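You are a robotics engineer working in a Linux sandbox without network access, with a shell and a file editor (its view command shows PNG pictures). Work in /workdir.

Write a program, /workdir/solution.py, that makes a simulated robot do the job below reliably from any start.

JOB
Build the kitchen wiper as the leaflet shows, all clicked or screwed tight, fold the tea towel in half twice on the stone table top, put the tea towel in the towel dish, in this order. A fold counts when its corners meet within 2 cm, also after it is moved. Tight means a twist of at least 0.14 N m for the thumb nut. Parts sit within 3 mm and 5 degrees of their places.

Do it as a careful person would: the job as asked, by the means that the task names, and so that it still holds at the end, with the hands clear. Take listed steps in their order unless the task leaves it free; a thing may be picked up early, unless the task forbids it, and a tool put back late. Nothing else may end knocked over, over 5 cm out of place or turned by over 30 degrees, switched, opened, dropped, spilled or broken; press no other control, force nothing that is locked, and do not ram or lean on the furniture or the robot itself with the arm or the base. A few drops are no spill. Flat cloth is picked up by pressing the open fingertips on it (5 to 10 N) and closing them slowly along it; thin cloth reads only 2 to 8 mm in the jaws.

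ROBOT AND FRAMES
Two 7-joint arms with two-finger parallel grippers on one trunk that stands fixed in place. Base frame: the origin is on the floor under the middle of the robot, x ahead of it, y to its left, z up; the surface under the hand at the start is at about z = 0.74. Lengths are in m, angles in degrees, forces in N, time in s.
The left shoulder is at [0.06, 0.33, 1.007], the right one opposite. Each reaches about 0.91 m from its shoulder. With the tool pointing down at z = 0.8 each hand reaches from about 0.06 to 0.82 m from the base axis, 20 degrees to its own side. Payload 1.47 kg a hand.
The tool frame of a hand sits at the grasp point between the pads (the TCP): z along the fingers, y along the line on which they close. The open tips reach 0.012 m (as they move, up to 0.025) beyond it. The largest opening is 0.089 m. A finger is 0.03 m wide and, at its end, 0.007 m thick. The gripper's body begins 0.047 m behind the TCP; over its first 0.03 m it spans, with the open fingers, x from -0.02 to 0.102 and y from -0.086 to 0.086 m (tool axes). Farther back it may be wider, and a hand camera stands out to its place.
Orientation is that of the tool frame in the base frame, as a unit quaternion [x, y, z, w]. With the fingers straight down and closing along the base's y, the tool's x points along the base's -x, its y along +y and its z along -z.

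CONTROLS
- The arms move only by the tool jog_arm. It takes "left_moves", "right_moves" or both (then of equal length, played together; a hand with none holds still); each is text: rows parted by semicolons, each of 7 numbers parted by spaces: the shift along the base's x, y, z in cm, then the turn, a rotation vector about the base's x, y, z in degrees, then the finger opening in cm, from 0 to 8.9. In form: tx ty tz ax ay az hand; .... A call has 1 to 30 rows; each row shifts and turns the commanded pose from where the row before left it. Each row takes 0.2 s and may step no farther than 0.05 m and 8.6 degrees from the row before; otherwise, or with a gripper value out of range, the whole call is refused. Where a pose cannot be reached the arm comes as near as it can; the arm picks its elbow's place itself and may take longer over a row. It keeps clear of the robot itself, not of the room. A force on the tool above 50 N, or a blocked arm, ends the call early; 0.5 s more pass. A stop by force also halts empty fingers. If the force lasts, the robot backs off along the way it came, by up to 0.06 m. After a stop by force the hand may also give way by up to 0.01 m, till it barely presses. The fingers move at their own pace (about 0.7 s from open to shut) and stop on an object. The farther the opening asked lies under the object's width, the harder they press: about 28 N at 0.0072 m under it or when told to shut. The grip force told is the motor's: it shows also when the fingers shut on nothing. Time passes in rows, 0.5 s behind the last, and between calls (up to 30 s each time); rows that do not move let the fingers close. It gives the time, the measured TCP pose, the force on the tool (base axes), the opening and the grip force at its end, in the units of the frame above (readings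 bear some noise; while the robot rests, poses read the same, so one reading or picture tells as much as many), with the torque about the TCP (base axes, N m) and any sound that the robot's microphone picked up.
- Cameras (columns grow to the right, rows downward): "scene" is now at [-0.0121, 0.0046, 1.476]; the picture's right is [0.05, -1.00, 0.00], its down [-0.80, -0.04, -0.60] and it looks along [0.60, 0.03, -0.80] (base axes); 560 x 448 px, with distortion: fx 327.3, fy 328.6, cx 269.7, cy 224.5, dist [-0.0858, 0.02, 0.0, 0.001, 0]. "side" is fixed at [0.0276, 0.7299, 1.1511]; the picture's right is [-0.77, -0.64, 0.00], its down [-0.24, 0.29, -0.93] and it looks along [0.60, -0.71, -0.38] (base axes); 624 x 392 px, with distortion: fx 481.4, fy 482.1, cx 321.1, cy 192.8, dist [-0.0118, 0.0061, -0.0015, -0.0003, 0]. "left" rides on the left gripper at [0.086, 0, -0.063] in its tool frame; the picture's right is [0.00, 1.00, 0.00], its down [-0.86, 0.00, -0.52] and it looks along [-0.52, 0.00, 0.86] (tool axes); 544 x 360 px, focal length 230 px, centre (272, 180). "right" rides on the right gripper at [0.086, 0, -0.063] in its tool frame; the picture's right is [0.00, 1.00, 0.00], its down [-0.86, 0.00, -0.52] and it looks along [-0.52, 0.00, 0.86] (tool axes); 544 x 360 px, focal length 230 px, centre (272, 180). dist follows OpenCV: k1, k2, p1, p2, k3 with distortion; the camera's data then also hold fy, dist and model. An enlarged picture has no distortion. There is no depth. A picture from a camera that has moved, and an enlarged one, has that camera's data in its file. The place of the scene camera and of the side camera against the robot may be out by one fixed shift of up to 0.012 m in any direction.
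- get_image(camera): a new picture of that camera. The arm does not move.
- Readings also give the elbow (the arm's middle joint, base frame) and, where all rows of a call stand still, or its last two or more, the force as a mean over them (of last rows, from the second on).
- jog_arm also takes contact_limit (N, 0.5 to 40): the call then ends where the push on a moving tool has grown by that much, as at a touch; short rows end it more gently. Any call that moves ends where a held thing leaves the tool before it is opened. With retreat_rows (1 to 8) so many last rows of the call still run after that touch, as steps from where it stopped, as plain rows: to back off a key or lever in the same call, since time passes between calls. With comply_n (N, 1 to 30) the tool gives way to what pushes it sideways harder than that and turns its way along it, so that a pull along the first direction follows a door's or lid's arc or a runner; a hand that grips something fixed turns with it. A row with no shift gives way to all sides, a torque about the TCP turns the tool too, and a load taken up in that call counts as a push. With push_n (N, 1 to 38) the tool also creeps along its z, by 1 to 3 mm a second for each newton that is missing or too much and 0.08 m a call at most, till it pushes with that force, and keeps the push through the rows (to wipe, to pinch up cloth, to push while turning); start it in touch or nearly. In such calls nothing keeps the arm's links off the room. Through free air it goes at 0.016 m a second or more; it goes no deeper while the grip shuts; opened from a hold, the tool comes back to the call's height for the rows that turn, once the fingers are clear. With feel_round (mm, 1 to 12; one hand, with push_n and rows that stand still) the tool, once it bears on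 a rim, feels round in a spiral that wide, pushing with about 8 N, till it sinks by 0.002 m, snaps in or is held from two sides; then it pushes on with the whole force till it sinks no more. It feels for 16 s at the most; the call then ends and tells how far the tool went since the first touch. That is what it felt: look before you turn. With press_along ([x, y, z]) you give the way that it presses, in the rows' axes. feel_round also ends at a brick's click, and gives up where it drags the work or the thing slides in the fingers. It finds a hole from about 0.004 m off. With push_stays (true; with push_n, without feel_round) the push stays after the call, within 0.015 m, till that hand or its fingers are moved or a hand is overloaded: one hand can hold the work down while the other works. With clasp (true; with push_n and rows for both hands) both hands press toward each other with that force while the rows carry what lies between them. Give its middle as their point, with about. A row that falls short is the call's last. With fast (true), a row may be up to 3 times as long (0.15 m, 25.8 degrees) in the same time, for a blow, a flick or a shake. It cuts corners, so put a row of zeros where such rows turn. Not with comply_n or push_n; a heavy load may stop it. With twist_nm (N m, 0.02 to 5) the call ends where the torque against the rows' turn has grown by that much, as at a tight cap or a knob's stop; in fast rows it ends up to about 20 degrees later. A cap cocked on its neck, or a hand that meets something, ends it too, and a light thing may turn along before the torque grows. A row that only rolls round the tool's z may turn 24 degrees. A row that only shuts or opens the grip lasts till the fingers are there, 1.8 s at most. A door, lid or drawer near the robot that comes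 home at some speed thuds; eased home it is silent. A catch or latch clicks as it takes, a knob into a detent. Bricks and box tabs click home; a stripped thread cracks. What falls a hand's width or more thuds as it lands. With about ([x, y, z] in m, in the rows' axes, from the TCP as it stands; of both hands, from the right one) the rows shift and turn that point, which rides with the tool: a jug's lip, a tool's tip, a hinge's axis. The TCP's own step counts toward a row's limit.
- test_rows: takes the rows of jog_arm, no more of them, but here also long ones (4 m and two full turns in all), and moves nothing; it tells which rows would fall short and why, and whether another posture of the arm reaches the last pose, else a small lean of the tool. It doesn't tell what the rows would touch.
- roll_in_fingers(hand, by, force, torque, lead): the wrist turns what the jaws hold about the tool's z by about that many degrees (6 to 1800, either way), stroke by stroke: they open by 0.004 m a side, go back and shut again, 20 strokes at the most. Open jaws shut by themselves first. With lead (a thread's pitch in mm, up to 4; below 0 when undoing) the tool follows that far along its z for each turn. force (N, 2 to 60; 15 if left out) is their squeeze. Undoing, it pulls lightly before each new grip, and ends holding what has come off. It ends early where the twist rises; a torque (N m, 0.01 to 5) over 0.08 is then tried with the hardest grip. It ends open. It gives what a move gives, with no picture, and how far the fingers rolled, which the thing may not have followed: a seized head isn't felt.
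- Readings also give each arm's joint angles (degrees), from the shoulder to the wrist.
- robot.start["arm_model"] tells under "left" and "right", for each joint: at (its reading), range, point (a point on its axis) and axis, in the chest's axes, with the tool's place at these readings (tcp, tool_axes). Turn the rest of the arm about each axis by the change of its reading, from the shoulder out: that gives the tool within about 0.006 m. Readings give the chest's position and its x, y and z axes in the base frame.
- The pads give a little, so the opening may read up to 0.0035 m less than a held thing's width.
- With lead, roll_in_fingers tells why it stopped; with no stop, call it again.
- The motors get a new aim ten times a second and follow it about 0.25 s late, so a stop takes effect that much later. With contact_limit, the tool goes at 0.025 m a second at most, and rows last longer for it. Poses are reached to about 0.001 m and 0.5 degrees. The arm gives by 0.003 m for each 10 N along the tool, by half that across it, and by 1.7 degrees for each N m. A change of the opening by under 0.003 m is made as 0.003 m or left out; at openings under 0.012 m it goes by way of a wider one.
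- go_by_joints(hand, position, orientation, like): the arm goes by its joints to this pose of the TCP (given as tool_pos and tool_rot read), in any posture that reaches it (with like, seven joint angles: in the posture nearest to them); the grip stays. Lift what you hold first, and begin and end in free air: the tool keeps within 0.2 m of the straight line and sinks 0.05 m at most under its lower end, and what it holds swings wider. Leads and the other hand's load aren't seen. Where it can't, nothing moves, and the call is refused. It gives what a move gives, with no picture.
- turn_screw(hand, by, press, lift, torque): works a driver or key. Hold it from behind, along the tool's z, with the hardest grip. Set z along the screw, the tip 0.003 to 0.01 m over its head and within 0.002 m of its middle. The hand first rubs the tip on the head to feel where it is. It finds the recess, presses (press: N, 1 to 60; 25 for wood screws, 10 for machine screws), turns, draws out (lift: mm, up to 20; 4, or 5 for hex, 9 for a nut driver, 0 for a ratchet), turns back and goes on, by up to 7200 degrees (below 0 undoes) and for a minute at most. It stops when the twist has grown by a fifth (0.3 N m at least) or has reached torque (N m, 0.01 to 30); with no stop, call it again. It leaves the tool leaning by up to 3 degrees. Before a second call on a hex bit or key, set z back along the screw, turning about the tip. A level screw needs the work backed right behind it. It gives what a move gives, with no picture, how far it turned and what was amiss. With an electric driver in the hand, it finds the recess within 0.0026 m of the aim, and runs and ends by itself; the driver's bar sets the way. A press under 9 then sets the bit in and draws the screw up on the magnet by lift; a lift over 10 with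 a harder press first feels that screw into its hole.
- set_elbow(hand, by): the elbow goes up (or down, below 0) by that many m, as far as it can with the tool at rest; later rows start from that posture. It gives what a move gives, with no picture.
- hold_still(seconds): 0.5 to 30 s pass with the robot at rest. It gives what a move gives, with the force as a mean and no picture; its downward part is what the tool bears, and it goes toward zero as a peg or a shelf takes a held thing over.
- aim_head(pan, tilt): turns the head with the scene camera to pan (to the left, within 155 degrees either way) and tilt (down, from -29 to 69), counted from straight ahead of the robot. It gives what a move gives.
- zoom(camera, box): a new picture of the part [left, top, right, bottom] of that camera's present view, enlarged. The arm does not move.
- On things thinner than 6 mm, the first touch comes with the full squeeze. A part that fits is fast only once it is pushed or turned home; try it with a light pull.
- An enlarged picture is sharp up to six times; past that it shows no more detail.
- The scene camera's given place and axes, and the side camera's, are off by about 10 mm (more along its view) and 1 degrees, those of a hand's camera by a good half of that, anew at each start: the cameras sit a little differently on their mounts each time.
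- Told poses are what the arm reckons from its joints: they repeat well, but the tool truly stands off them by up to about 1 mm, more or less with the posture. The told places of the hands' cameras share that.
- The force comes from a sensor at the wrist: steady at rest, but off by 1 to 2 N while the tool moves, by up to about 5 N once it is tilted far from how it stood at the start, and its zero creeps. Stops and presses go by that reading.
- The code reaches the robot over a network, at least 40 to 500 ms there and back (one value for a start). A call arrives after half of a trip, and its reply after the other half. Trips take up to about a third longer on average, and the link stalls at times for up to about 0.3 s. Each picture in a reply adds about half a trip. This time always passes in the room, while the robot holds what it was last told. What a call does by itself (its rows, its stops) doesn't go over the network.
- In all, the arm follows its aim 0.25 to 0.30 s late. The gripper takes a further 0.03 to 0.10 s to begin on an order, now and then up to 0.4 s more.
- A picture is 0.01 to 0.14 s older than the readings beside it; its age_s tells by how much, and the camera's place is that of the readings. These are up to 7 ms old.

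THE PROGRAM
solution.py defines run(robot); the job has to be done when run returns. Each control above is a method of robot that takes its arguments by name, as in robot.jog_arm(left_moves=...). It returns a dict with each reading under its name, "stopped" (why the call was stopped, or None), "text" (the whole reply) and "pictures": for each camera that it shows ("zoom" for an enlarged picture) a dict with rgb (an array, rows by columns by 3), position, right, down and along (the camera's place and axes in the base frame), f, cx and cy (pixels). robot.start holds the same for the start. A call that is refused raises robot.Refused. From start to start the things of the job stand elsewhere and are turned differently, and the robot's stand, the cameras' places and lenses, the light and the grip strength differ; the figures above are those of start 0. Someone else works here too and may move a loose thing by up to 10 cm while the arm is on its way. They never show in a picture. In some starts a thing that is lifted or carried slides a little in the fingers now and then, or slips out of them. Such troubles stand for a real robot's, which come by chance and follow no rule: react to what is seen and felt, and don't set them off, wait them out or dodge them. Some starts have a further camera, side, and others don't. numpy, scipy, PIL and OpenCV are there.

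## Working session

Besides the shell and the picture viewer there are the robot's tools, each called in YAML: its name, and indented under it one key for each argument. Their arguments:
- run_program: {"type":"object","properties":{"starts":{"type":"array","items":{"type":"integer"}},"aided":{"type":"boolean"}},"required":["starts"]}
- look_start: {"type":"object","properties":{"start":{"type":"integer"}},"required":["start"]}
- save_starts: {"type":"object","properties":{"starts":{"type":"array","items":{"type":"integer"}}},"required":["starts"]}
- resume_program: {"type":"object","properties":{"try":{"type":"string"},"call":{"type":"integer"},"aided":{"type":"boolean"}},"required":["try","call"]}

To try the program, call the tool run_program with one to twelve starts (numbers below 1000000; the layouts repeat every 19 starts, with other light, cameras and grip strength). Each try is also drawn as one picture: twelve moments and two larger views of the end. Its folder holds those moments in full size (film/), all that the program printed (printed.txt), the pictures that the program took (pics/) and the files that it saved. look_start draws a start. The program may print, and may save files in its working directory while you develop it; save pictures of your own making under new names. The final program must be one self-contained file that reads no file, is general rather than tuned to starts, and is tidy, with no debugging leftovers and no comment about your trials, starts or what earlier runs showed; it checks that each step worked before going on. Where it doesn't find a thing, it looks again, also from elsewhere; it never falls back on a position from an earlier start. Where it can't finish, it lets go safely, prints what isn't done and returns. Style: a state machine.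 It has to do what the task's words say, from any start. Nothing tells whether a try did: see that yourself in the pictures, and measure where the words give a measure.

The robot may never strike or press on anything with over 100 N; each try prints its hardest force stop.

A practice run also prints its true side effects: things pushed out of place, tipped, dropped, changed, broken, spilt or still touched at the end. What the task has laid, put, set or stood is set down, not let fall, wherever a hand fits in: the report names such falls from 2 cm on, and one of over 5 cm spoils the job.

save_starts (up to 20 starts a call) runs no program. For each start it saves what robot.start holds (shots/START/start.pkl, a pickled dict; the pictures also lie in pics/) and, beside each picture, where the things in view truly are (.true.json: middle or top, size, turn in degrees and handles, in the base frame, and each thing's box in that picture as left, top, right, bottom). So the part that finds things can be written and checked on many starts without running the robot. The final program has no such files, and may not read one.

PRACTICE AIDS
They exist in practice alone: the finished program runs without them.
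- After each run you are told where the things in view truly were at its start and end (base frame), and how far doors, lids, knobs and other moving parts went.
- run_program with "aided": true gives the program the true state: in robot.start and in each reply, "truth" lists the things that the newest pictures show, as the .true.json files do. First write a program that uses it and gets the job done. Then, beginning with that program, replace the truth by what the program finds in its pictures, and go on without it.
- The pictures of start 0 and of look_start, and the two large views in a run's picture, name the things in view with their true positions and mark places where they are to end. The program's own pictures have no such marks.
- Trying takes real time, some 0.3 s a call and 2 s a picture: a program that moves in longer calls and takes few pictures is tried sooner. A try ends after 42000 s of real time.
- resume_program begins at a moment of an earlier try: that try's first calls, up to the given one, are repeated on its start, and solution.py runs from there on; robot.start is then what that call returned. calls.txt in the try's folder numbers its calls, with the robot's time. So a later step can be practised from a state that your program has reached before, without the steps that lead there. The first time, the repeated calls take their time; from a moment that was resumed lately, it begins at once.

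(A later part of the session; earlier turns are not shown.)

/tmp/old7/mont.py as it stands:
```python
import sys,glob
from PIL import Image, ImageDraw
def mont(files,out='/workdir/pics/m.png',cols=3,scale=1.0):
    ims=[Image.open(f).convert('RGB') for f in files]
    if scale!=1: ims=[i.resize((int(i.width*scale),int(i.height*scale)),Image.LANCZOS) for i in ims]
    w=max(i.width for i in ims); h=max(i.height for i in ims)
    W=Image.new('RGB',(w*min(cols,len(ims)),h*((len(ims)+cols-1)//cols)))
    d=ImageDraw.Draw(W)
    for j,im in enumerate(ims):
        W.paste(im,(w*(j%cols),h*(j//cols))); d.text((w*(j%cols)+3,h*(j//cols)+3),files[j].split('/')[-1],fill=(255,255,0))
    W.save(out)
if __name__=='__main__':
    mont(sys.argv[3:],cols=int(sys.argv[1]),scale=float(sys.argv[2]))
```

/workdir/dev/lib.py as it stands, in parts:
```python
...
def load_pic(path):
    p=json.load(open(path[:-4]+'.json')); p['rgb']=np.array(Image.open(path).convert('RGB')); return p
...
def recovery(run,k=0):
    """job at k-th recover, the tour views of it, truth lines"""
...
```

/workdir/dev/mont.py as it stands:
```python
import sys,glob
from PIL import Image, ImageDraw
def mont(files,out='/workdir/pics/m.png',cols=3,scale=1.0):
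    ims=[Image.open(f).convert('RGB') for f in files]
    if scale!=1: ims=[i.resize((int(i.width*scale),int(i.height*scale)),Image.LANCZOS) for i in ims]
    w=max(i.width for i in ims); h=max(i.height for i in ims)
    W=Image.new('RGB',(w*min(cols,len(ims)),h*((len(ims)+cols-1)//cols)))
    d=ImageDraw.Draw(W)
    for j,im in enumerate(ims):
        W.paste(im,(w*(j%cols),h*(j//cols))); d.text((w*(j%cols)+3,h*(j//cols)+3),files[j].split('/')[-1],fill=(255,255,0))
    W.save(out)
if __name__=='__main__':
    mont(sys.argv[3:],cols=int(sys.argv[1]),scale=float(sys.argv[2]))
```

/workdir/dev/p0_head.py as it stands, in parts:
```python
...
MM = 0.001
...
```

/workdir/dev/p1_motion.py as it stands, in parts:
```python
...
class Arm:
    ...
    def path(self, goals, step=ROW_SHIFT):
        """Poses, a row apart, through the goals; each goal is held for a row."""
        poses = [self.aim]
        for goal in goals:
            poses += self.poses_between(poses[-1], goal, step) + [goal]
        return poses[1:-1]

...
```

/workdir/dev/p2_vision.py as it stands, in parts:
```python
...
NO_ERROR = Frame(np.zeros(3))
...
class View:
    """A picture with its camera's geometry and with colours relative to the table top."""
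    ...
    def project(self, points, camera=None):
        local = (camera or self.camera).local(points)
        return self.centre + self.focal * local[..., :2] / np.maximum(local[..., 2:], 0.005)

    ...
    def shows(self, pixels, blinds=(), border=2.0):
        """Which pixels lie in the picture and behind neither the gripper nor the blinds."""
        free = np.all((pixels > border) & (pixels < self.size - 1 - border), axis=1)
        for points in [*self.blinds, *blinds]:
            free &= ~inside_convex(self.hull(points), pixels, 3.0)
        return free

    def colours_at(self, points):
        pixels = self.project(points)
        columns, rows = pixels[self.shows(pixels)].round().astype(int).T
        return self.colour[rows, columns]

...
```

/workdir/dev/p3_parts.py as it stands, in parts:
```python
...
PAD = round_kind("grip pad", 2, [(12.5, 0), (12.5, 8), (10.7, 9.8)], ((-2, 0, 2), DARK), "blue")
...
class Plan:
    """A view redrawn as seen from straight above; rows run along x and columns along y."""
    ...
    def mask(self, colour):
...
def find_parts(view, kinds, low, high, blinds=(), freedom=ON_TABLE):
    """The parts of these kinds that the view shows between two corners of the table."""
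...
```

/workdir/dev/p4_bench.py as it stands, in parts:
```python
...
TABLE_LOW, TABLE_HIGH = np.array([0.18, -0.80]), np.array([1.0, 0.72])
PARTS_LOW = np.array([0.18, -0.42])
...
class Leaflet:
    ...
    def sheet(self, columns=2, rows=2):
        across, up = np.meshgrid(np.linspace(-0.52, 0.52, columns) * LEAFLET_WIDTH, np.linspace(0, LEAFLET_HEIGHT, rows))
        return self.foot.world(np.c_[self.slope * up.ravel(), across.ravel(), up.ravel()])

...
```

```bash
cd /workdir/dev; cat > t_118.py <<'E'
from lib import *
job,V,T=recovery('072_start118',3)
print(T); print(len(V))
P=np.array([0.643,-0.015,0.745]); ims=[]
b=job.bench
print('blinds',len(b.blinds),[ (x.min(0),x.max(0)) for x in b.blinds])
for v in V:
    px=v.project(P[None])
    ok=v.shows(px)[0]
    if ok:
        print(v.camera.pos,px,v.shows(px,b.blinds), [(p.middle,round(p.merit,2)) for p in find_parts(v,[PAD],(b.front,PARTS_LOW[1]),TABLE_HIGH,b.blinds)])
        pl=Plan(v,P[:2]-0.08,P[:2]+0.08,0.745,MM)
        ims+=[cv2.resize(np.clip(pl.colour*140,0,255).astype(np.uint8),None,fx=1.5,fy=1.5),cv2.resize(np.repeat(pl.mask('blue')[...,None],3,2).astype(np.uint8)*255,None,fx=1.5,fy=1.5)]
sheet(ims,6)
print(PAD.colour)
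E
python3 t_118.py; cat p4_bench.py
```

```text
['   thumb nut [0.7798 0.1766 0.74  ] 4.0 1.0 [([0.78, 0.175, 0.746], 154.0, 0)]', '   grip pad [0.7214 0.0585 0.74  ] -81.4 1.0 [([0.721, 0.058, 0.745], 46.0, 0)]', '   hanging eyelet [0.5263 0.5555 0.74  ] -0.1 0.96 [([0.532, 0.555, 0.749], 177.0, 0)]', '   thumb nut [0.6379 0.1535 0.7704] -29.0 0.0 [([0.639, 0.153, 0.776], -102.0, 0)]', '   wiper [0.6421 0.13   0.74  ] -81.5 0.99 []']
21
blinds 1 [(array([0.8339, 0.1511, 0.74  ]), array([1.0115, 0.5961, 1.04  ]))]
[0.2649 0.0755 1.1385] [[225.5898 290.9023]] [ True] [(array([0.7226, 0.0606, 0.7449]), 0.94), (array([0.635 , 0.0444, 0.7449]), 0.64)]
[0.2648 0.0755 1.1385] [[101.5732 126.5394]] [ True] [(array([0.7226, 0.0606, 0.7449]), 0.97), (array([0.6372, 0.0442, 0.7449]), 0.62)]
[0.634  0.0865 1.1607] [[517.941 137.088]] [ True] [(array([0.7214, 0.0585, 0.7449]), 1.0)]
[0.634  0.0865 1.1607] [[284.734  137.1094]] [ True] [(array([0.7212, 0.0585, 0.7449]), 1.0)]
[0.6839 0.3665 1.1635] [[404.7706 264.9493]] [ True] [(array([0.7217, 0.0588, 0.7449]), 0.93)]
[0.6839 0.3666 1.1635] [[532.8008  99.2883]] [ True] [(array([0.7222, 0.0595, 0.7449]), 0.96)]
[0.2876 0.508  1.138 ] [[206.3945 260.1125]] [ True] [(array([0.718 , 0.0641, 0.7449]), 0.93)]
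[ 0.2995 -0.4585  1.1452] [[309.451  236.3635]] [ True] []
[ 0.6752 -0.1865  1.159 ] [[202.6832  81.1202]] [ True] []
[ 0.5685 -0.0994  1.0656] [[253.1729  66.4767]] [ True] []
[ 0.5685 -0.0994  1.0656] [[19.9555 66.4806]] [ True] []
blue


# ---------------------------------------------------------------- the table and its other things

TABLE_LOW, TABLE_HIGH = np.array([0.18, -0.80]), np.array([1.0, 0.72])
PARTS_LOW = np.array([0.18, -0.42])
LEAFLET_WIDTH, LEAFLET_HEIGHT = 0.42, 0.30


class Eye:
    """A hand camera, with what is known of its mount and of its colours."""

    def __init__(self, arm):
        self.arm, self.error, self.white = arm, NO_ERROR, None
        picture = arm.body.robot.start["pictures"][arm.side]
        self.size = np.array(np.shape(picture["rgb"])[1::-1], float)
        self.focal = float(picture["f"])

    def take(self, box):
        reply = self.arm.body.call("zoom", camera=self.arm.side, box=[round(side) for side in box])
        return View(reply["pictures"]["zoom"], self.error, self.arm.width, self.white)

    def look(self, points, margin=0.01):
        """An enlarged picture of the points and of a margin round them."""
        camera = self.arm.pose @ NOMINAL_MOUNT @ self.error
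        offsets = block((-1, 1), (-1, 1), (0,)) / MM * margin
        local = camera.local((np.asarray(points)[:, None] + offsets).reshape(-1, 3))
        pixels = np.clip(self.size / 2 + self.focal * local[:, :2] / np.maximum(local[:, 2:], 0.01), 0, self.size)
        half = self.size / 2 * max(0.17, *np.ptp(pixels, axis=0) / self.size)
        middle = np.clip((pixels.min(axis=0) + pixels.max(axis=0)) / 2, half, self.size - half)
        return self.take([*(middle - half), *(middle + half)])

    def look_round(self):
        """Three enlarged pictures that cover what the open fingers leave free."""
        boxes = ((0, 0, 0.55, 0.7), (0.45, 0, 1, 0.7), (0.22, 0.33, 0.78, 1))
        return [self.take(np.tile(self.size, 2) * box) for box in boxes]

    def corrected(self, views):
        return [View(view.picture, self.error, view.opening, self.white) for view in views]


def raised_points(views):
    """Points in space, from the features that two views from different places share."""
    sift, points = cv2.SIFT_create(contrastThreshold=0.02), []
    features = [sift.detectAndCompute(np.clip(view.colour[..., 1] * 140, 0, 255).astype(np.uint8), None)
                for view in views]
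    for (a, (keys_a, codes_a)), (b, (keys_b, codes_b)) in itertools.combinations(zip(views, features), 2):
        if distance(a.camera.pos, b.camera.pos) < 0.05 or min(len(keys_a), len(keys_b)) < 2:
            continue
        points += [meeting_point(a.camera.pos, a.rays(keys_a[best.queryIdx].pt), b.camera.pos, b.rays(keys_b[best.trainIdx].pt))
                   for best, second in cv2.BFMatcher().knnMatch(codes_a, codes_b, 2) if best.distance < 0.8 * second.distance]
    return np.reshape([point for point in points if point is not None], (-1, 3))


@dataclass
class Leaflet:
    """The leaning sheet. Its frame lies on its lower edge, with x pointing away from the robot."""

    foot: Frame
    slope: float

    @classmethod
    def find(cls, views):
        points = raised_points(views) - TABLE_Z * UP
        points = points[(points[:, 2] > 0.03) & (points[:, 2] < 0.4) & (abs(points[:, 0] - 0.8) < 0.4)]
        if len(points) < 30:
            raise Setback("the leaflet was not found")
        terms = np.c_[np.ones(len(points)), points[:, 1:]]
        plane = [np.median(points[:, 0]), 0, 0]
        for scale in (0.02, 0.004):
            plane = optimize.least_squares(lambda plane: terms @ plane - points[:, 0], plane,
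                                           loss="cauchy", f_scale=scale).x
        y = np.median(points[abs(terms @ plane - points[:, 0]) < 4 * MM, 1])
        foot = Frame.level([plane[0] + plane[1] * y, y, TABLE_Z], -math.degrees(math.atan(plane[1])))
        return cls(foot, plane[2]).centred(views)

    def centred(self, views):
        """The same plane, with its middle between the edges where the sheet is brighter than the table."""
        step = 2 * MM
        across, up = np.meshgrid(np.arange(-0.36, 0.36, step), np.arange(0.006, 0.07, step))
        points = self.foot.world(np.stack([self.slope * up, across, up], axis=-1))
        rises = 0.0
        for view in views:
            pixels = view.project(points).astype(np.float32)
            light = cv2.remap(view.colour.min(axis=2), pixels[..., 0], pixels[..., 1], cv2.INTER_LINEAR)
            light[~view.shows(pixels.reshape(-1, 2)).reshape(up.shape)] = np.nan
            light = np.clip(light, 0.9, 1.3)
            rises = rises + np.nansum(light[:, 4:] - light[:, :-4], axis=0)
        width = round(LEAFLET_WIDTH / step)
        middle = across[0, 2 + np.argmax(rises[:-width] - rises[width:])] + LEAFLET_WIDTH / 2
        return Leaflet(Frame(self.foot.world([0, middle, 0]), self.foot.axes), self.slope)

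    def sheet(self, columns=2, rows=2):
        across, up = np.meshgrid(np.linspace(-0.52, 0.52, columns) * LEAFLET_WIDTH, np.linspace(0, LEAFLET_HEIGHT, rows))
        return self.foot.world(np.c_[self.slope * up.ravel(), across.ravel(), up.ravel()])

    def kept_away(self, arm, pose, gap=0.16):
        """The pose, drawn so far towards the arm's shoulder that the hand and its load can turn freely."""
        ahead, across, _ = self.foot.local(pose.pos)
        if abs(across) > LEAFLET_WIDTH / 2 + gap or ahead < -gap:
            return pose
        outwards = heading(self.foot.yaw + np.clip(wrap(arm.azimuth(pose.pos) - self.foot.yaw), -45, 45))
        return pose.shifted(-(ahead + gap) / (outwards @ self.foot.axes[:, 0]) * outwards)


def table_edge(views, low, high, axis, inwards):
    """Where between two corners all views show the floor giving way to the top, going along an axis."""
    step, rises, counts = 2 * MM, 0.0, 0.0
    for view in views:
        plan = Plan(view, low, high, TABLE_Z, step)
        light, seen = (np.moveaxis(layer, axis, 0) for layer in (plan.raw.sum(axis=2), plan.seen.astype(np.uint8)))
        light = np.log(ndimage.uniform_filter1d(light, 25, axis=1) + 0.3)
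        seen = ndimage.minimum_filter(seen, (7, 25))[2:-2]
        rises = rises + (np.clip(inwards * (light[4:] - light[:-4]), -0.12, 0.12) * seen).sum(axis=1)
        counts = counts + seen.sum(axis=1)
    return low[axis] + step * (2 + int(np.argmax(rises / (counts + 200))))


def towel_mask(plan, dark_ground=np.False_):
    """The green of the towel, together with the pale stripes and the shadows in it."""
    green = cv2.medianBlur(plan.mask("green").astype(np.uint8), int(5 * MM / plan.step) | 1)
    green = np.any([np.zeros_like(green), *blobs(green, 0.00012 / plan.step ** 2)], axis=0)
    dull = plan.mask("dull") & ~dark_ground & (ndimage.distance_transform_edt(~green) < 0.025 / plan.step)
    cloth = cv2.morphologyEx((dull | green).astype(np.uint8), cv2.MORPH_CLOSE, disc(0.009 / plan.step))
    return np.any([np.zeros_like(dull), *blobs(ndimage.binary_fill_holes(cloth), 0.001 / plan.step ** 2)], axis=0)


def carved(views, mask_of, levels, bench, least=2, step=4 * MM):
    """The points at these heights that lie within a thing's outline in nearly all views."""
    points = []
    for level in levels:
        plans = [Plan(view, (bench.front - 0.01, TABLE_LOW[1]), TABLE_HIGH, TABLE_Z + level, step, bench.blinds) for view in views]
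        inside = np.sum([mask_of(plan) & plan.seen for plan in plans], axis=0)
        seen = np.sum([plan.seen for plan in plans], axis=0)
        solid = cv2.morphologyEx(((inside >= least) & (inside >= 0.8 * seen)).astype(np.uint8), cv2.MORPH_OPEN, disc(1))
        patches = blobs(solid, 0.001 / step ** 2)
        if patches:
            points.append(plans[0].points(max(patches, key=np.sum)))
    return np.vstack([np.zeros((0, 3)), *points])


def dish_mask(plan):
    dark = cv2.morphologyEx((plan.mask("black") & ~towel_mask(plan, np.True_)).astype(np.uint8), cv2.MORPH_OPEN, disc(2))
    return ndimage.binary_fill_holes(cv2.morphologyEx(dark, cv2.MORPH_CLOSE, disc(0.02 / plan.step)))


def find_dish(views, bench):
    """The dish, where it stood before or else where the largest dark patch lies."""
    guesses = [bench.dish.frame] if bench.dish else []
    for least_views in (1, 2):
        points = carved(views, dish_mask, (0.02,), bench, least_views)[:, :2]
        if len(points) > 300:
            middle, sides, angle = cv2.minAreaRect((points / MM).astype(np.float32))
            guesses.append(Frame.level(at_height(np.array(middle) * MM, TABLE_Z), angle + 90 * (sides[0] < sides[1])))
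    fits = [fit_shape(DISH.shape, guess, views, reach=0.02, blinds=bench.blinds) for guess in guesses]
    frame, merit = max(fits, key=lambda fit: fit[1], default=(None, 0.0))
    log("dish", [(f.pos, round(f.yaw), round(m, 2)) for f, m in fits])
    if merit < 0.45:
        raise Lost("the towel dish was not found")
    return Part(DISH, frame)


def merged(sightings, least_merit=0.8):
    """The parts that several views agree on, each where its closest views put it."""
    groups = []
    for part, pixel in sorted(sightings, key=lambda sighting: sighting[1] / sighting[0].merit ** 4):
        for group in groups:
            if group[0].kind is part.kind and distance(group[0].middle, part.middle) < 0.012:
                group.append(part)
                break
        else:
            groups.append([part])
    groups.sort(key=lambda group: (group[0].kind.is_round, -sum(part.merit - least_merit + 0.15 for part in group)))
    parts = []
    for group in groups:
        part = group[0]
        wanted = sum(other.kind is part.kind for other in parts) < part.kind.count
        if wanted and max(other.merit for other in group) > least_merit and not any(other.covers(part.middle) for other in parts):
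            parts.append(part)
    return parts


def gaps_to_boxes(points, boxes):
    """How far each point is from the nearest of the boxes, which are given by their corners."""
    return np.min([np.linalg.norm(np.maximum(np.maximum(box.min(axis=0) - points, points - box.max(axis=0)), 0), axis=1)
                   for box in boxes], axis=0)


class Bench:
    """What is known of the things on the table."""

    def __init__(self):
        self.parts = []
        self.work = None
        self.leaflet = self.dish = None
        self.front = self.left_end = None
        self.towel = np.zeros((0, 3))

    @property
    def things(self):
        return self.parts + ([self.work] if self.work else [])

    @property
    def blinds(self):
        return [self.leaflet.sheet()]

    def obstacles(self, *ignored, sheet=True, towel=True):
        """Points on the tops of everything that stands on the table."""
        return np.vstack([self.towel] * towel + [self.leaflet.sheet(60, 45)] * sheet
                         + [part.tops for part in [*self.things, self.dish] if part and part not in ignored])
```

View /workdir/pics/m.png

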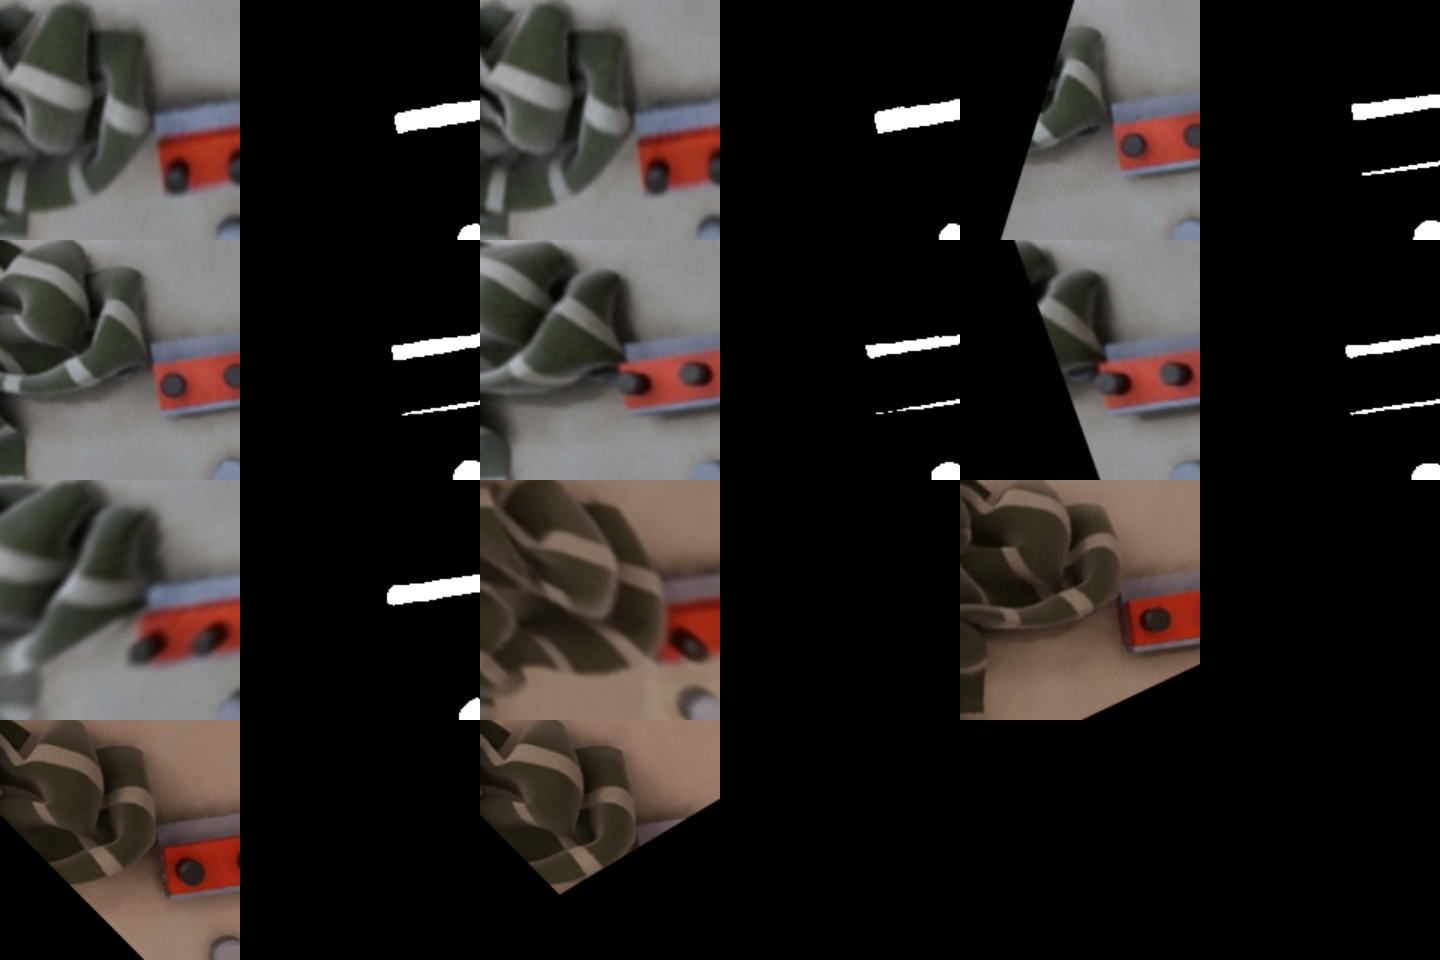

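```bash
cd /workdir/runs/072_start118; sed -n 505,580p log.txt | cut -c1-190; grep -n "white" ../../dev/p*.py
```

```text
  left [ 0.3847 -0.0264 -0.056 ]
327 t707.4 jog_ l 1  [0.5574 0.1018 0.7682] y179.8 l0.7 F [-0.4  0.  -0.2] Tz -0.01 g 0.04 0.0 J-17/46 
328 t708.6 jog_ l 1  [0.5572 0.1018 0.7981] y179.9 l0.7 F [-0.3  0.  -0.4] Tz -0.01 g 0.04 0.1 J-20/50 
STATE check_part 6 
329 zoom left [5, 14, 519, 354]
  follow 1.0 1 1.0 [ 0.7813 -0.745   0.    ] [0.  0.  0.5]
STATE next_step 6 
CHECKPOINT 329 plan
STATE plan 7 
STATE take_part 7 thumb nut
330 t710.9 jog_ l 1  [0.5578 0.1021 0.8298] y179.9 l0.7 F [-0.3  0.1 -0.4] Tz -0.01 g 0.04 0.0 J-21/53 
331 t713.1 jog_ l 5  [0.64   0.1591 0.811 ] y-170.2 l0.3 F [ 0.1  0.  -0.1] Tz -0.01 g 0.034 0.0 J-18/45 
332 zoom left [209, 156, 320, 229]
  follow 1.0 1 1.0 [ 0.2528 -1.823   0.    ] [ 0.   0.  -6.2]
333 t715.1 jog_ l 1  [0.6404 0.1574 0.8023] y-170.2 l0.3 F [-0.1  0.2 -0.4] Tz -0.01 g 0.034 0.1 J-18/45 
334 t717.7 jog_ l 8 {'contact_limit': 5} [0.6405 0.1571 0.7659] y-170.2 l0.3 F [-0.3 -0.2 -0.3] Tz 0.0 g 0.034 0.1 J-16/42 
335 t719.7 jog_ l 1  [0.6406 0.1572 0.7662] y-170.2 l0.3 F [-0.1 -0.2 -0.3] Tz 0.0 g 0.0204 27.8 J-16/42 
336 t721.2 jog_ l 2  [0.6407 0.1575 0.7738] y-170.2 l0.3 F [-0.2 -0.2 -0.7] Tz -0.01 g 0.0204 27.3 J-16/42 
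STATE fit_part 7 
337 t725.9 jog_ l 18  [0.4368 0.1253 0.8122] y-179.4 l0.3 F [-0.3 -0.1 -0.7] Tz -0.01 g 0.0204 27.5 J-38/66 
338 zoom left [65, 42, 544, 360]
  follow 0.99 1 0.99 [-0.3915  0.8412  0.    ] [ 0.   0.  -0.3]
339 zoom left [204, 209, 316, 283]
  follow 1.0 1 1.0 [ 1.8286 -0.7889  0.    ] [0. 0. 0.]
340 t728.5 jog_ l 1  [0.435  0.1266 0.8102] y-179.9 l0.2 F [-0.3  0.  -0.8] Tz -0.01 g 0.0204 27.6 J-38/66 
341 t729.9 jog_ l 2  [0.4351 0.1264 0.8036] y-179.9 l0.2 F [-0.4  0.3 -0.5] Tz -0.01 g 0.0204 27.7 J-36/64 
342 t731.2 jog_ l 1  [0.4352 0.1265 0.8036] y-179.9 l0.3 F [-0.1  0.3 -1. ] Tz -0.01 g 0.0204 27.5 J-36/64 
  off [-0.0325 -0.0489 13.4112] [-0.0001  0.3438  0.0851]
343 t732.5 jog_ l 8 {'contact_limit': 5} [0.4357 0.1265 0.8032] y-179.9 l0.3 F [-0.3  0.4  0. ] Tz -0.01 g 0.0204 27.5 J-36/64 stopped in row 2 (left hand): TOUCH
  left [ 0.4675 -0.0489 13.0112]
344 t734.2 jog_ l 3 {'push_n': 10} [0.4348 0.1264 0.7985] y-180.0 l0.2 F [-0.2  0.2  4.8] Tz 0.0 g 0.0204 27.6 J-35/62 
  pushed [-0.4325 -0.1489  8.3112]
345 t735.6 jog_ l 5 {'contact_limit': 5} [0.4348 0.1264 0.7985] y-180.0 l0.2 F [-0.8  0.6  0.8] Tz 0.0 g 0.0204 28.1 J-35/62 stopped in row 2 (left hand): TOUCH
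  left [-0.4325 -0.1489  8.3112]
346 t737.2 jog_ l 3 {'push_n': 10} [0.4348 0.1264 0.7984] y-180.0 l0.1 F [-1.   0.8  9.3] Tz -0.02 g 0.0204 27.8 J-35/62 
  pushed [-0.4325 -0.1489  8.2112]
347 t738.6 jog_ l 1  [0.4327 0.1279 0.815 ] y-179.9 l0.4 F [-0.5 -0.1 -2.1] Tz -0.02 g 0.0204 27.6 J-39/67 
348 t739.9 jog_ l 1  [0.4344 0.1261 0.8181] y-179.9 l0.4 F [-0.7  0.3 -3.1] Tz -0.01 g 0.0204 27.5 J-39/67 
349 t742.3 jog_ l 7  [0.4352 0.1265 0.8113] y179.9 l0.1 F [-0.5  0.1 -3. ] Tz -0.01 g 0.0204 27.8 J-37/65 
350 zoom left [63, 41, 544, 359]
  follow 0.61 6 0.6 [-11.3674 -12.5934   0.    ] [0.  0.  0.9]
351 t745.5 jog_ l 7  [0.4233 0.1166 0.8118] y-179.3 l0.2 F [-0.2  0.3 -2.8] Tz -0.02 g 0.0204 28.2 J-37/66 
352 zoom left [64, 41, 544, 358]
  follow 0.6 6 0.6 [-11.0628 -11.8057   0.    ] [0.  0.  0.7]
353 t748.6 jog_ l 7  [0.4119 0.1048 0.8114] y-178.5 l0.1 F [-0.5  0.3 -3. ] Tz -0.02 g 0.0204 27.7 J-36/67 
354 zoom left [63, 41, 544, 359]
  follow 0.6 6 0.6 [-11.2997 -12.4723   0.    ] [0.  0.  0.8]
355 zoom left [205, 206, 319, 281]
  follow 1.0 1 1.0 [-0.7775  0.2603  0.    ] [0. 0. 0.]
356 t751.5 jog_ l 1  [0.4018 0.0947 0.8101] y-177.7 l0.0 F [-0.5  0.1 -2.9] Tz 0.0 g 0.0204 28.2 J-34/67 
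357 t752.9 jog_ l 2  [0.4005 0.0938 0.8032] y-177.8 l0.1 F [-0.3  0.6 -2.7] Tz -0.01 g 0.0204 27.7 J-32/65 
358 t754.2 jog_ l 1  [0.4024 0.094  0.8038] y-177.3 l0.5 F [-0.7  0.1 -2.6] Tz 0.0 g 0.0204 27.7 J-32/65 
  off [ 1.1258 -0.0396 13.6117] [ 0.0099 -0.4581  0.2748]
359 t756.1 jog_ l 8 {'contact_limit': 5} [0.402  0.0945 0.7988] y-177.3 l0.3 F [-0.8  0.2 -2.5] Tz 0.0 g 0.0204 27.8 J-30/64 stopped in row 5 (left hand): TOUCH
  left [0.7258 0.4604 8.6117]
360 t757.7 jog_ l 3 {'push_n': 10} [0.4032 0.0937 0.7984] y-177.3 l0.7 F [-1.7  2.1  8.8] Tz -0.01 g 0.0204 28.2 J-30/63 
  pushed [ 1.9258 -0.3396  8.2117]
361 t758.9 jog_ l 1  [0.4012 0.0954 0.8144] y-177.3 l0.2 F [-0.8  0.5 -3.3] Tz -0.01 g 0.0204 28.0 J-35/68 
362 t760.1 jog_ l 1  [0.4036 0.0931 0.8182] y-177.3 l0.7 F [-0.4  0.5 -2.9] Tz 0.0 g 0.0204 27.2 J-35/69 
363 t762.6 jog_ l 7  [0.401  0.0936 0.8117] y-177.3 l0.3 F [-0.6  0.3 -2.5] Tz -0.01 g 0.0204 28.2 J-34/67 
364 zoom left [63, 41, 544, 360]
  follow 0.57 6 0.59 [-10.2037 -14.5997   0.    ] [0.  0.  1.5]
365 zoom left [0, 0, 299, 252]
366 zoom left [245, 0, 544, 252]
367 zoom left [120, 119, 424, 360]
SETBACK the wiper is no longer where it was
CHECKPOINT 367 recover
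STATE recover 7 
368 t770.6 jog_ l 20  [0.6413 0.1533 0.788 ] y-170.2 l0.6 F [-4.8 -1.6 16.2] Tz -0.08 g 0.02 26.6 J-16/42 
369 t772.0 jog_ l 5 {'contact_limit': 4} [0.6415 0.1536 0.7881] y-170.2 l0.6 F [-1.4  0.1  0.7] Tz -0.03 g 0.02 27.0 J-16/41 stopped in row 2 (left hand): TOUCH
370 t774.0 jog_ l 1  [0.6416 0.1534 0.7878] y-170.2 l0.6 F [-0.7  0.8  0.4] Tz 0.0 g 0.0263 0.0 J-16/41 
371 t775.4 jog_ l 1  [0.6424 0.1529 0.8304] y-170.2 l0.7 F [-0.8  0.2 -0.2] Tz 0.0 g 0.0263 0.0 J-16/43 
SETBACK the thumb nut did not get where it was carried
CHECKPOINT 371 recover
STATE recover 7 
372 t780.9 jog_ l 23  [0.3437 0.1078 1.0798] y25.2 l0.1 F [-0.5  0.4 -0.6] Tz 0.0 g 0.0888 0.1 J-65/130 
../../dev/p2_vision.py:74:    def __init__(self, picture, error=NO_ERROR, opening=None, white=None):
../../dev/p2_vision.py:87:        self.white = self.table_colour() if white is None else white
../../dev/p2_vision.py:88:        self.colour = self.rgb / self.white
../../dev/p3_parts.py:116:EYELET = round_kind("hanging eyelet", 1, [(10.8, 0), (10.8, 18)], (), "white", grip_floor=11.5,
../../dev/p3_parts.py:312:            found = self.white_rings()
../../dev/p3_parts.py:315:    def white_rings(self):
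../../dev/p4_bench.py:14:        self.arm, self.error, self.white = arm, NO_ERROR, None
../../dev/p4_bench.py:21:        return View(reply["pictures"]["zoom"], self.error, self.arm.width, self.white)
../../dev/p4_bench.py:39:        return [View(view.picture, self.error, view.opening, self.white) for view in views]
```

```bash
cd /workdir/dev; cat p6_wiper.py
```

```text
# ---------------------------------------------------------------- building the wiper

HEAD_ROOMS = [block((-127, 127), (-34, 26), (0,)), block((-22, 22), (-34, 36), (0,))]
WIPER_ROOMS = HEAD_ROOMS + [block((-36, 36), (0, 210), (0,))]
WORK_POINTS = np.array([(-108, 0, 0), (108, 0, 0), (0, EYE, 0)]) * MM
SNAP_KINDS, PRESSES = (BUTTON, PAD, EYELET), (14, 22, 30, 38)
ASIDE = 0.36
SNUG, TIGHT = 0.08, 0.19
STROKE_END, NUT_OPENING = ROLL_MARGIN + 10, 0.030


def intrudes(points, places, yaw, rooms):
    """For each place, whether one of the points lies in the rooms of a thing put there."""
    axes = turn_z(yaw)[:2, :2]
    local = (points[:, :2] @ axes)[None] - (places[:, :2] @ axes)[:, None]
    return np.any([np.all((local > room[0, :2]) & (local < room[-1, :2]), axis=2).any(axis=1) for room in rooms], axis=0)


def room_round(kind, margin):
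    low, high = kind.tops.min(axis=0) - margin, kind.tops.max(axis=0) + margin
    return block((low[0], high[0]), (low[1], high[1]), (0,)) / MM


def thinned(points, step=0.008):
    return points[np.unique((points[:, :2] / step).round(), axis=0, return_index=True)[1]]


class Builder:
    """Knows how each step of the leaflet is done. The left hand builds; the right one may fetch."""

    def __init__(self, hands):
        self.hands, self.bench = hands, hands.bench
        self.arm = hands.body.left
        self.step = 0
        self.site = None

    @property
    def seat(self):
        return SEATS[self.step]

    @property
    def snapped(self):
        return any("snap" in sound or "click" in sound for sound in self.hands.body.sounds)

    def places(self):
        grid = np.meshgrid(np.arange(self.bench.front, 0.76, 0.015), np.arange(-0.2, self.bench.left_end, 0.015), TABLE_Z)
        return np.stack(grid, axis=-1).reshape(-1, 3)

    def has_room(self, places, yaw, rooms, obstacles):
        """For each place, whether the rooms lie on the table, short of the leaflet and of the obstacles."""
        corners = places[:, None] + np.vstack(rooms) @ turn_z(yaw).T
        fits = ((corners[..., 0] > self.bench.front + 0.005) & (corners[..., 1] < self.bench.left_end)
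                & (self.bench.leaflet.foot.local(corners)[..., 0] < -0.04)).all(axis=1)
        fits[fits] = ~intrudes(thinned(obstacles), places[fits], yaw, rooms)
        return fits

    def reach_cost(self, points):
        reach = np.hypot(*np.moveaxis(points - self.arm.shoulder, -1, 0)[:2])
        return (np.maximum(reach - 0.58, 0) / 0.1) ** 2 + (np.maximum(0.33 - reach, 0) / 0.07) ** 2 \
            + 100 * ((reach > 0.69) | (reach < 0.25))

    def site_cost(self, places, yaw, whole, ignored):
        """How much trouble it is to build at each place, up to the buttons or the whole wiper."""
        rooms = [room + 0.003 * np.sign(room) for room in (WIPER_ROOMS if whole else HEAD_ROOMS)]
        cost = 100.0 * ~self.has_room(places, yaw, rooms, np.vstack([self.bench.towel, self.bench.dish.tops]))
        cost += self.reach_cost(places[:, None] + WORK_POINTS[:2 + whole] @ turn_z(yaw).T).max(axis=1)
        for part in self.bench.parts:
            if part.kind is not ignored:
                own = rooms if part.kind in (NUT, PAD, EYELET) else rooms[:len(HEAD_ROOMS)]
                cost += (1 if part.kind.is_round else 8) * intrudes(thinned(part.tops, 0.004), places, yaw, own)
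        azimuths = np.degrees(np.arctan2(*(places - self.arm.shoulder)[:, 1::-1].T))
        return cost + whole * np.maximum(abs(wrap(yaw + 90 - azimuths)) - 130, 0) / 20

    def choose_site(self):
        """The place for the coming steps that is easy to reach and needs the fewest things moved."""
        here, options = self.bench.work.frame, []
        choices = [(at_height(here.pos, TABLE_Z)[None], here.yaw + turn, True) for turn in ((0, 180) if self.step == 0 else (0,))]
        near = self.places()[self.reach_cost(self.places()) < 1]
        for places, yaw, stays in choices + [(near, yaw, False) for yaw in range(0, 360, 15)]:
            ignored = self.seat.kind if stays else None
            cost = self.site_cost(places, yaw, True, ignored)
            if self.step < HANDLE_STEP:
                cost = np.minimum(cost, self.site_cost(places, yaw, False, ignored) + 1.2)
            if not stays:
                cost += 1 + np.hypot(*(places - here.pos)[:, :2].T) + abs(wrap(yaw - here.yaw, 360 if self.step else 180)) / 360
            options.append((cost.min(), Frame.level(places[np.argmin(cost)], yaw)))
        cost, self.site = min(options, key=lambda option: option[0])
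        log("site", round(cost, 2), self.site.pos, round(self.site.yaw), "from", here.pos, round(here.yaw))
        if cost > 50:
            raise Setback("there is no room to build the wiper")

    @property
    def rooms(self):
        return HEAD_ROOMS if self.step < HANDLE_STEP else WIPER_ROOMS

    def any_grasps(self, part, awkward=False):
        """The grasps by either hand, awkward ones only if there are no others; a leaning hand reaches farther."""
        grasps = [grasp for arm in self.hands.body.arms for grasp in self.hands.grasps(part, arm, awkward)]
        return grasps if grasps or awkward else self.any_grasps(part, True)

    def fetching_grasp(self, part):
        grasps = self.any_grasps(part)
        if not grasps:
            raise Setback(f"no hand can get at the {part.kind.name}")
        return min(grasps, key=lambda grasp: grasp.cost + 5 * (grasp.arm is not self.arm))

    def first_to_move(self, part):
        """The part itself if a hand can get at it, else the nearest thing that hems it in."""
        gaps = {thing: np.hypot(*(thing.tops - part.middle)[:, :2].T).min() for thing in self.bench.things if thing is not part}
        near = sorted((thing for thing in gaps if gaps[thing] < 0.07), key=gaps.get)
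        return next((thing for thing in [part, *near] if self.any_grasps(thing)), part)

    def can_lay(self, grasp, frame):
        """Whether the arm can set the part down there. Its wrist leans farthest sideways and inwards."""
        arm, tool = grasp.arm, grasp.tool_to_lay(frame)
        return can_take(arm, grasp.tool_for(frame)) and (not grasp.tipping or (
            can_take(arm, tool, 0.03) and abs(arm.roll(tool) - 180) > 70
            and self.bench.leaflet.foot.local(arm.balls(tool))[:, 0].max() < -0.08))

    def free_spot(self, grasp):
        """A place near the held part, off the building site, where the left hand can grip it well."""
        part = grasp.part
        rooms = [room_round(part.kind, 0.028 if part.kind.is_round else 0.012)]
        site = self.site.world([point for room in (WIPER_ROOMS if part.kind in (NUT, PAD, EYELET) else HEAD_ROOMS) for point in
                                itertools.product(*(np.arange(low, high + 1e-6, 0.012) for low, high in zip(room[0], room[-1])))])
        obstacles, options = np.vstack([self.bench.obstacles(part, sheet=False), site]), []
        start = grasp.frame.yaw
        for turn in range(-180, 180, 15):
            places = self.places()
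            places = places[self.has_room(places, start + turn, rooms, obstacles)]
            for place in places[np.argsort(np.hypot(*(places - part.frame.pos)[:, :2].T))][::3]:
                spot = Part(part.kind, Frame.level(place, start + turn))
                radial = (grasp.toppled or not part.kind.is_round) and abs(wrap(
                    spot.frame.yaw + part.kind.grip_yaw - self.arm.azimuth(spot.middle), 180)) < 40
                cost = distance(spot.middle, part.middle) / 0.1 + abs(turn) / 90 + self.reach_cost(spot.middle)
                if cost < 50 and not radial and self.can_lay(grasp, spot.frame):
                    options.append((cost, spot.frame))
        for _, frame in sorted(options, key=lambda option: option[0]):
            if hand_gaps(grasp.tool_to_lay(frame), grasp.opening, self.bench.obstacles(part)).min() > 4 * MM:
                return frame
        raise Setback(f"there is no free spot for the {part.kind.name}")

    def in_the_way(self, frame):
        return [part for part in self.bench.parts if intrudes(part.tops, frame.pos[None], frame.yaw, self.rooms)[0]]

    def site_frames(self):
        """The frames that the work may have on its site; the bare head is the same either way round."""
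        return [self.site @ Frame.level([0, 0, 0], turn) for turn in ((0, 180) if self.step == 0 else (0,))]

    def move_work(self):
        """Put the work on its site, or halfway where the wrist cannot turn it that far."""
        self.hands.pick(self.bench.work, self.fetching_grasp)
        grasp = self.hands.load
        goals = [frame for frame in self.site_frames() if can_take(grasp.arm, grasp.tool_for(frame))]
        goal = min(goals, key=lambda frame: abs(grasp.arm.roll(grasp.tool_for(frame)) - grasp.arm.roll(grasp.tool)), default=None)
        self.hands.put_down(goal or self.free_spot(grasp))

    def set_aside(self):
        """Put the finished wiper where it leaves the most room for the towel."""
        self.hands.pick(self.bench.work, self.fetching_grasp)
        grasp, options = self.hands.load, []
        obstacles = self.bench.obstacles(grasp.part, sheet=False)
        for yaw in range(0, 360, 15):
            places = self.places()
            for place in places[self.has_room(places, yaw, WIPER_ROOMS, obstacles)]:
                frame = Frame.level(place, yaw)
                tool = grasp.tool_for(frame)
                if can_take(grasp.arm, tool, 0.03) and self.reach_cost(tool.pos) < 1:
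                    turn = abs(grasp.arm.roll(tool) - grasp.arm.roll(grasp.tool))
                    options.append((min(frame.world(np.vstack(WIPER_ROOMS))[:, 1].min(), ASIDE) - turn / 4000, frame))
        self.hands.put_down(max(options, key=lambda option: option[0], default=(0, grasp.part.frame))[1])

    def work_is_on_site(self):
        work = self.bench.work
        for frame in self.site_frames():
            if distance(work.frame.pos, frame.pos) < 0.006 and abs(wrap(work.frame.yaw - frame.yaw)) < 3:
                work.frame = Frame.level(work.frame.pos, work.frame.yaw + self.site.yaw - frame.yaw)
                return True
        return False

    def seat_frames(self, grasp, margin=8.0):
        """The frames that the part may have on its seat and that the hand can give it, best first."""
        obstacles = self.bench.leaflet.sheet(60, 45)
        frames = [frame for frame in self.seat.frames(self.bench.work.frame)
                  if can_take(self.arm, grasp.tool_for(frame))
                  and abs(self.arm.roll(grasp.tool_for(frame)) - 180) < 180 - ROLL_MARGIN - margin
                  and hand_gaps(grasp.tool_for(frame), grasp.opening, obstacles).min() > 0.008]
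        return sorted(frames, key=lambda frame: abs(self.arm.roll(grasp.tool_for(frame)) - 180))

    def fitting_grasps(self, part):
        """The grasps with which the left hand can put the part on its seat, best first."""
        grasps = [replace(grasp, fits=True) for grasp in self.hands.grasps(part, self.arm) if self.seat_frames(grasp)]
        return sorted(grasps, key=lambda grasp: grasp.cost + abs(
            self.arm.roll(grasp.tool_for(self.seat_frames(grasp)[0])) - self.arm.roll(grasp.tool)) / 60)

    def best_grasp(self, part):
        return (self.fitting_grasps(part) or [self.fetching_grasp(part)])[0]

    def next_part(self):
        parts = [part for part in self.bench.parts if part.kind is self.seat.kind]
        if not parts:
            raise Lost(f"a {self.seat.kind.name} is missing")
        return min(parts, key=lambda part: distance(part.middle, self.bench.work.middle) + (not self.fitting_grasps(part)))

    def bring(self):
        """Measure the work from beside the held part; returns the part's frame on its seat."""
        hands, work, grasp = self.hands, self.bench.work, self.hands.load
        above = (self.seat.entry + 12) * MM
        for _ in range(3):
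            before = work.frame
            hands.carry(self.seat_frame(grasp).raised(above).shifted(before.axes @ self.seat.aside * MM))
            hands.look_at(self.arm, work, bearer_shape(self.step), Part(grasp.part.kind, grasp.frame).solids)
            if distance(before.pos, work.frame.pos) < 0.008:
                break
        if any(self.seat.aside):
            hands.carry(self.seat_frame(grasp).raised(above))
        hands.measure_hold()
        return self.seat_frame(grasp)

    def seat_frame(self, grasp):
        frames = self.seat_frames(grasp, 0.0)
        if not frames:
            raise Setback(f"the hand cannot bring the {grasp.part.kind.name} to its place")
        return frames[0]

    def insert(self, frame):
        """Lower the held part onto its pegs; returns whether it went on."""
        arm, seat = self.arm, self.seat
        seated = self.hands.load.tool_for(frame)
        self.hands.move_load(arm.path([seated.raised((seat.entry + 10) * MM)]))
        self.hands.body.sounds.clear()
        unloaded = arm.force[2]
        arm.come_down_to(seated.raised((seat.entry + 3) * MM))
        if abs(arm.force[2] - unloaded) > 3 and not self.snapped:
            arm.back_off(0.02)
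            raise Setback(f"the {seat.kind.name} touches the work too early")
        log("  off", (arm.pose.pos - seated.pos) * 1000, rotation_vector(arm.pose.axes @ seated.axes.T))
        bottom = Frame(at_height(arm.aim.pos, seated.pos[2] - MM), arm.aim.axes)
        for _ in range(3):
            touch = arm.lower(bottom, 5, 0.002) - MM
            log("  left", (arm.pose.pos - seated.pos) * 1000)
            if seat.kind in SNAP_KINDS or touch > seat.rest * MM:
                arm.push(10)
                log("  pushed", (arm.pose.pos - seated.pos) * 1000)
            left = arm.pose.pos[2] - seated.pos[2]
            if left < seat.rest * MM or touch - left < 4 * MM:
                break
        if not grips(arm, seat.kind):
            raise Lost(f"the {seat.kind.name} slipped out of the fingers")
        return left < seat.rest * MM or self.snapped

    def over_top(self, height):
        """The pose with shut fingertips this high over the top of the seated part."""
        top = self.bench.work.frame.world((np.add(self.seat.place, self.seat.press_at) + self.seat.kind.height * UP) * MM)
        return tool_frame(top + (tip_length(0.0) + height) * UP, yaw_and_lean(self.arm.aim)[0])

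    def feel_top(self):
        """Touch the part's top with shut fingers; returns how much too high it stands."""
        arm = self.arm
        arm.reach(self.over_top(0.014))
        arm.stay(opening=0.0)
        excess = arm.lower(self.over_top(-0.003), 4, 0.003) - 0.003
        log("  top", excess * 1000)
        return excess

    def press_home(self):
        """Press on the part's top, harder and harder, until it snaps in; returns whether it is home."""
        arm = self.arm
        self.feel_top()
        for before, force in zip((0, *PRESSES), PRESSES):
            arm.push(force, before)
            if self.snapped:
                break
        excess = arm.pose.pos[2] - self.over_top(0).pos[2]
        log("  pressed", force, self.snapped, excess * 1000)
        arm.back_off(0.03)
        return self.snapped or abs(excess + 0.8 * MM) < 0.6 * MM

    def stroke(self, angle, rate, push, twist):
        """Turn the nut, pressing so that the work cannot turn along; returns whether it got stuck."""
        arm = self.arm
        arm.stay(opening=0.0)
        if not grips(arm, NUT):
            raise Lost("the thumb nut is not between the fingers")
        unloaded = arm.aim.pos
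        arm.move(arm.aim.shifted(arm.drawn_in(push) - GIVE * push * UP))
        stopped = arm.spin(min(angle, arm.roll(arm.aim) - STROKE_END), rate, twist_nm=twist)["stopped"]
        plate = self.seat.frames(self.bench.work.frame)[0].pos[2]
        scraping = arm.pose.pos[2] - tip_length(arm.width) < plate + 0.7 * MM
        arm.move(Frame(unloaded, arm.aim.axes))
        arm.stay(opening=NUT_OPENING)
        return "torque" in (stopped or "") and not scraping

    def screw_down(self):
        """Run the nut down its stud in long strokes, then tighten it slowly."""
        arm, place = self.arm, self.seat.frames(self.bench.work.frame)[0].pos
        grip = place + (tip_length(NUT.grip_width * MM) + 0.0065) * UP
        if self.hands.load:
            self.hands.load = None
            self.stroke(360, 23, 11, SNUG)
        else:
            arm.reach(tool_frame(grip + 0.025 * UP, yaw_and_lean(arm.aim)[0]), opening=NUT_OPENING)
            if arm.lower(tool_frame(grip, yaw_and_lean(arm.aim)[0]), 4) > 2 * MM:
                raise Lost("the fingers met something on their way to the thumb nut")
        snug, slow_strokes = False, 0
        for _ in range(18):
            arm.move(tool_frame(grip, yaw_and_lean(arm.aim)[0]))
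            arm.spin(min(0.0, arm.roll(arm.aim) - (STROKE_END + 45 if snug else 360 - STROKE_END)))
            if not snug:
                snug = self.stroke(360, 23, 11, SNUG)
            elif self.stroke(40, 2.5, 16, TIGHT):
                return
            else:
                slow_strokes += 1
                snug = slow_strokes % 2 == 1
        raise Setback("the thumb nut does not get tight")

    def go_to_seat(self):
        """Bring the empty hand over the place of this step."""
        seat = self.seat
        for frame in seat.frames(self.bench.work.frame):
            point = frame.world(np.array([*seat.kind.grip_point, 0]) * MM)
            tool = tool_frame(at_height(point, TRAVEL_Z), frame.yaw + seat.kind.grip_yaw)
            for pose in (tool, tool @ Frame.level([0, 0, 0], 180)):
                if can_take(self.arm, pose) and hand_gaps(pose, WIDE_OPEN, self.bench.obstacles()).min() > 0.005:
                    return self.hands.go(self.arm, pose, 0.04)
        raise Setback("the hand cannot get over the work")

    def sits_on_work(self):
        """Whether the part of this step is seen on the work, which is measured anew for that."""
        work, kind = self.bench.work, self.seat.kind
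        seen = Part(work.kind if kind.is_round else WORK_KINDS[self.step + 1], work.frame)
        self.hands.look_at(self.arm, seen, bearer_shape(self.step) if kind.is_round else seen.kind.shape)
        work.frame = seen.frame
        if not kind.is_round:
            return True
        place = self.seat.frames(work.frame)[0]
        view = self.hands.eyes[self.arm].look(place.world(kind.close_shape.points), 0.012)
        frame = follow_shape(kind.close_shape, place, view, (0.3, 0.3, 3, 0, 0, 0))
        return frame is not None and distance(frame.pos, place.pos) < 3 * MM

    def advance(self):
        """Go on to the next step. Pressing and screwing may have shifted the work, so it is measured after them."""
        work, site, was_round = self.bench.work, self.site, self.seat.kind.is_round
        self.step, self.site = self.step + 1, None
        work.kind = WORK_KINDS[self.step]
        if was_round:
            self.hands.look_at(self.arm, work, bearer_shape(self.step - 1))
        if site and distance(work.frame.pos, site.pos) < 0.02 and self.step != HANDLE_STEP:
            self.site = work.frame

    def part_is_unaccounted_for(self):
        """Whether the table holds one part fewer of this step's kind than the steps left need."""
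        if self.step == len(SEATS):
            return False
        kind, place = self.seat.kind, self.seat.frames(self.bench.work.frame)[0].pos
        self.bench.parts = [part for part in self.bench.parts
                            if part.kind is not kind or distance(part.frame.pos, place) > 0.006
                            or part.is_toppled or part.frame.tilt > 8 or part.frame.pos[2] - place[2] > 0.011]
        return sum(part.kind is kind for part in self.bench.parts) < sum(seat.kind is kind for seat in SEATS[self.step:])
```

```bash
cd /workdir/dev; cat > t_wb.py <<'E'
from lib import *
rows={}
for d in sorted(glob.glob('/workdir/runs/*_start*'))+sorted(glob.glob('/workdir/shots/*')):
    s=int(re.findall(r'(\d+)$',d)[0])
    for side in ('left','right'):
        f=d+'/pics/000_%s.png'%side
        if (s,side) in rows or not os.path.exists(f): continue
        p=load_pic(f); v=View(p,NO_ERROR,0.0888)
        if abs(v.tool.pos[2]-1.08)>0.1: continue
        g=np.stack(np.meshgrid(np.arange(0.46,0.8,0.005),np.arange(-0.5,0.5,0.005),0.74),-1).reshape(-1,3)
        c=v.colours_at(g)*v.white
        if len(c)<200: continue
        m=np.median(c,0); rows[s,side]=(m,v.white,len(c))
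A=np.array([[m[0]/m[1],m[2]/m[1],m[1]] for m,w,n in rows.values()])
print(len(A),A.mean(0),A.std(0),A.min(0),A.max(0))
for (s,side),(m,w,n) in rows.items():
    if abs(m[0]/m[1]-1.05)>0.1 or abs(m[2]/m[1]-0.89)>0.1: print(s,side,m.round(),round(m[0]/m[1],2),round(m[2]/m[1],2),w.round(),n)
E
python3 t_wb.py; python3 mont.py 2 1 ../runs/072_start118/pics/000_right.png ../runs/072_start118/pics/000_left.png
```

```text
158 [  1.0632   0.8838 120.9051] [ 0.0378  0.0389 12.1685] [ 0.9328  0.7759 95.    ] [  1.2845   0.9744 165.    ]
40 left [125. 134. 123.] 0.93 0.92 [121. 131. 118.] 10422
65 left [113.  96.  78.] 1.18 0.81 [116. 103.  87.] 9068
118 right [149. 116.  90.] 1.28 0.78 [137. 117. 109.] 10717
```

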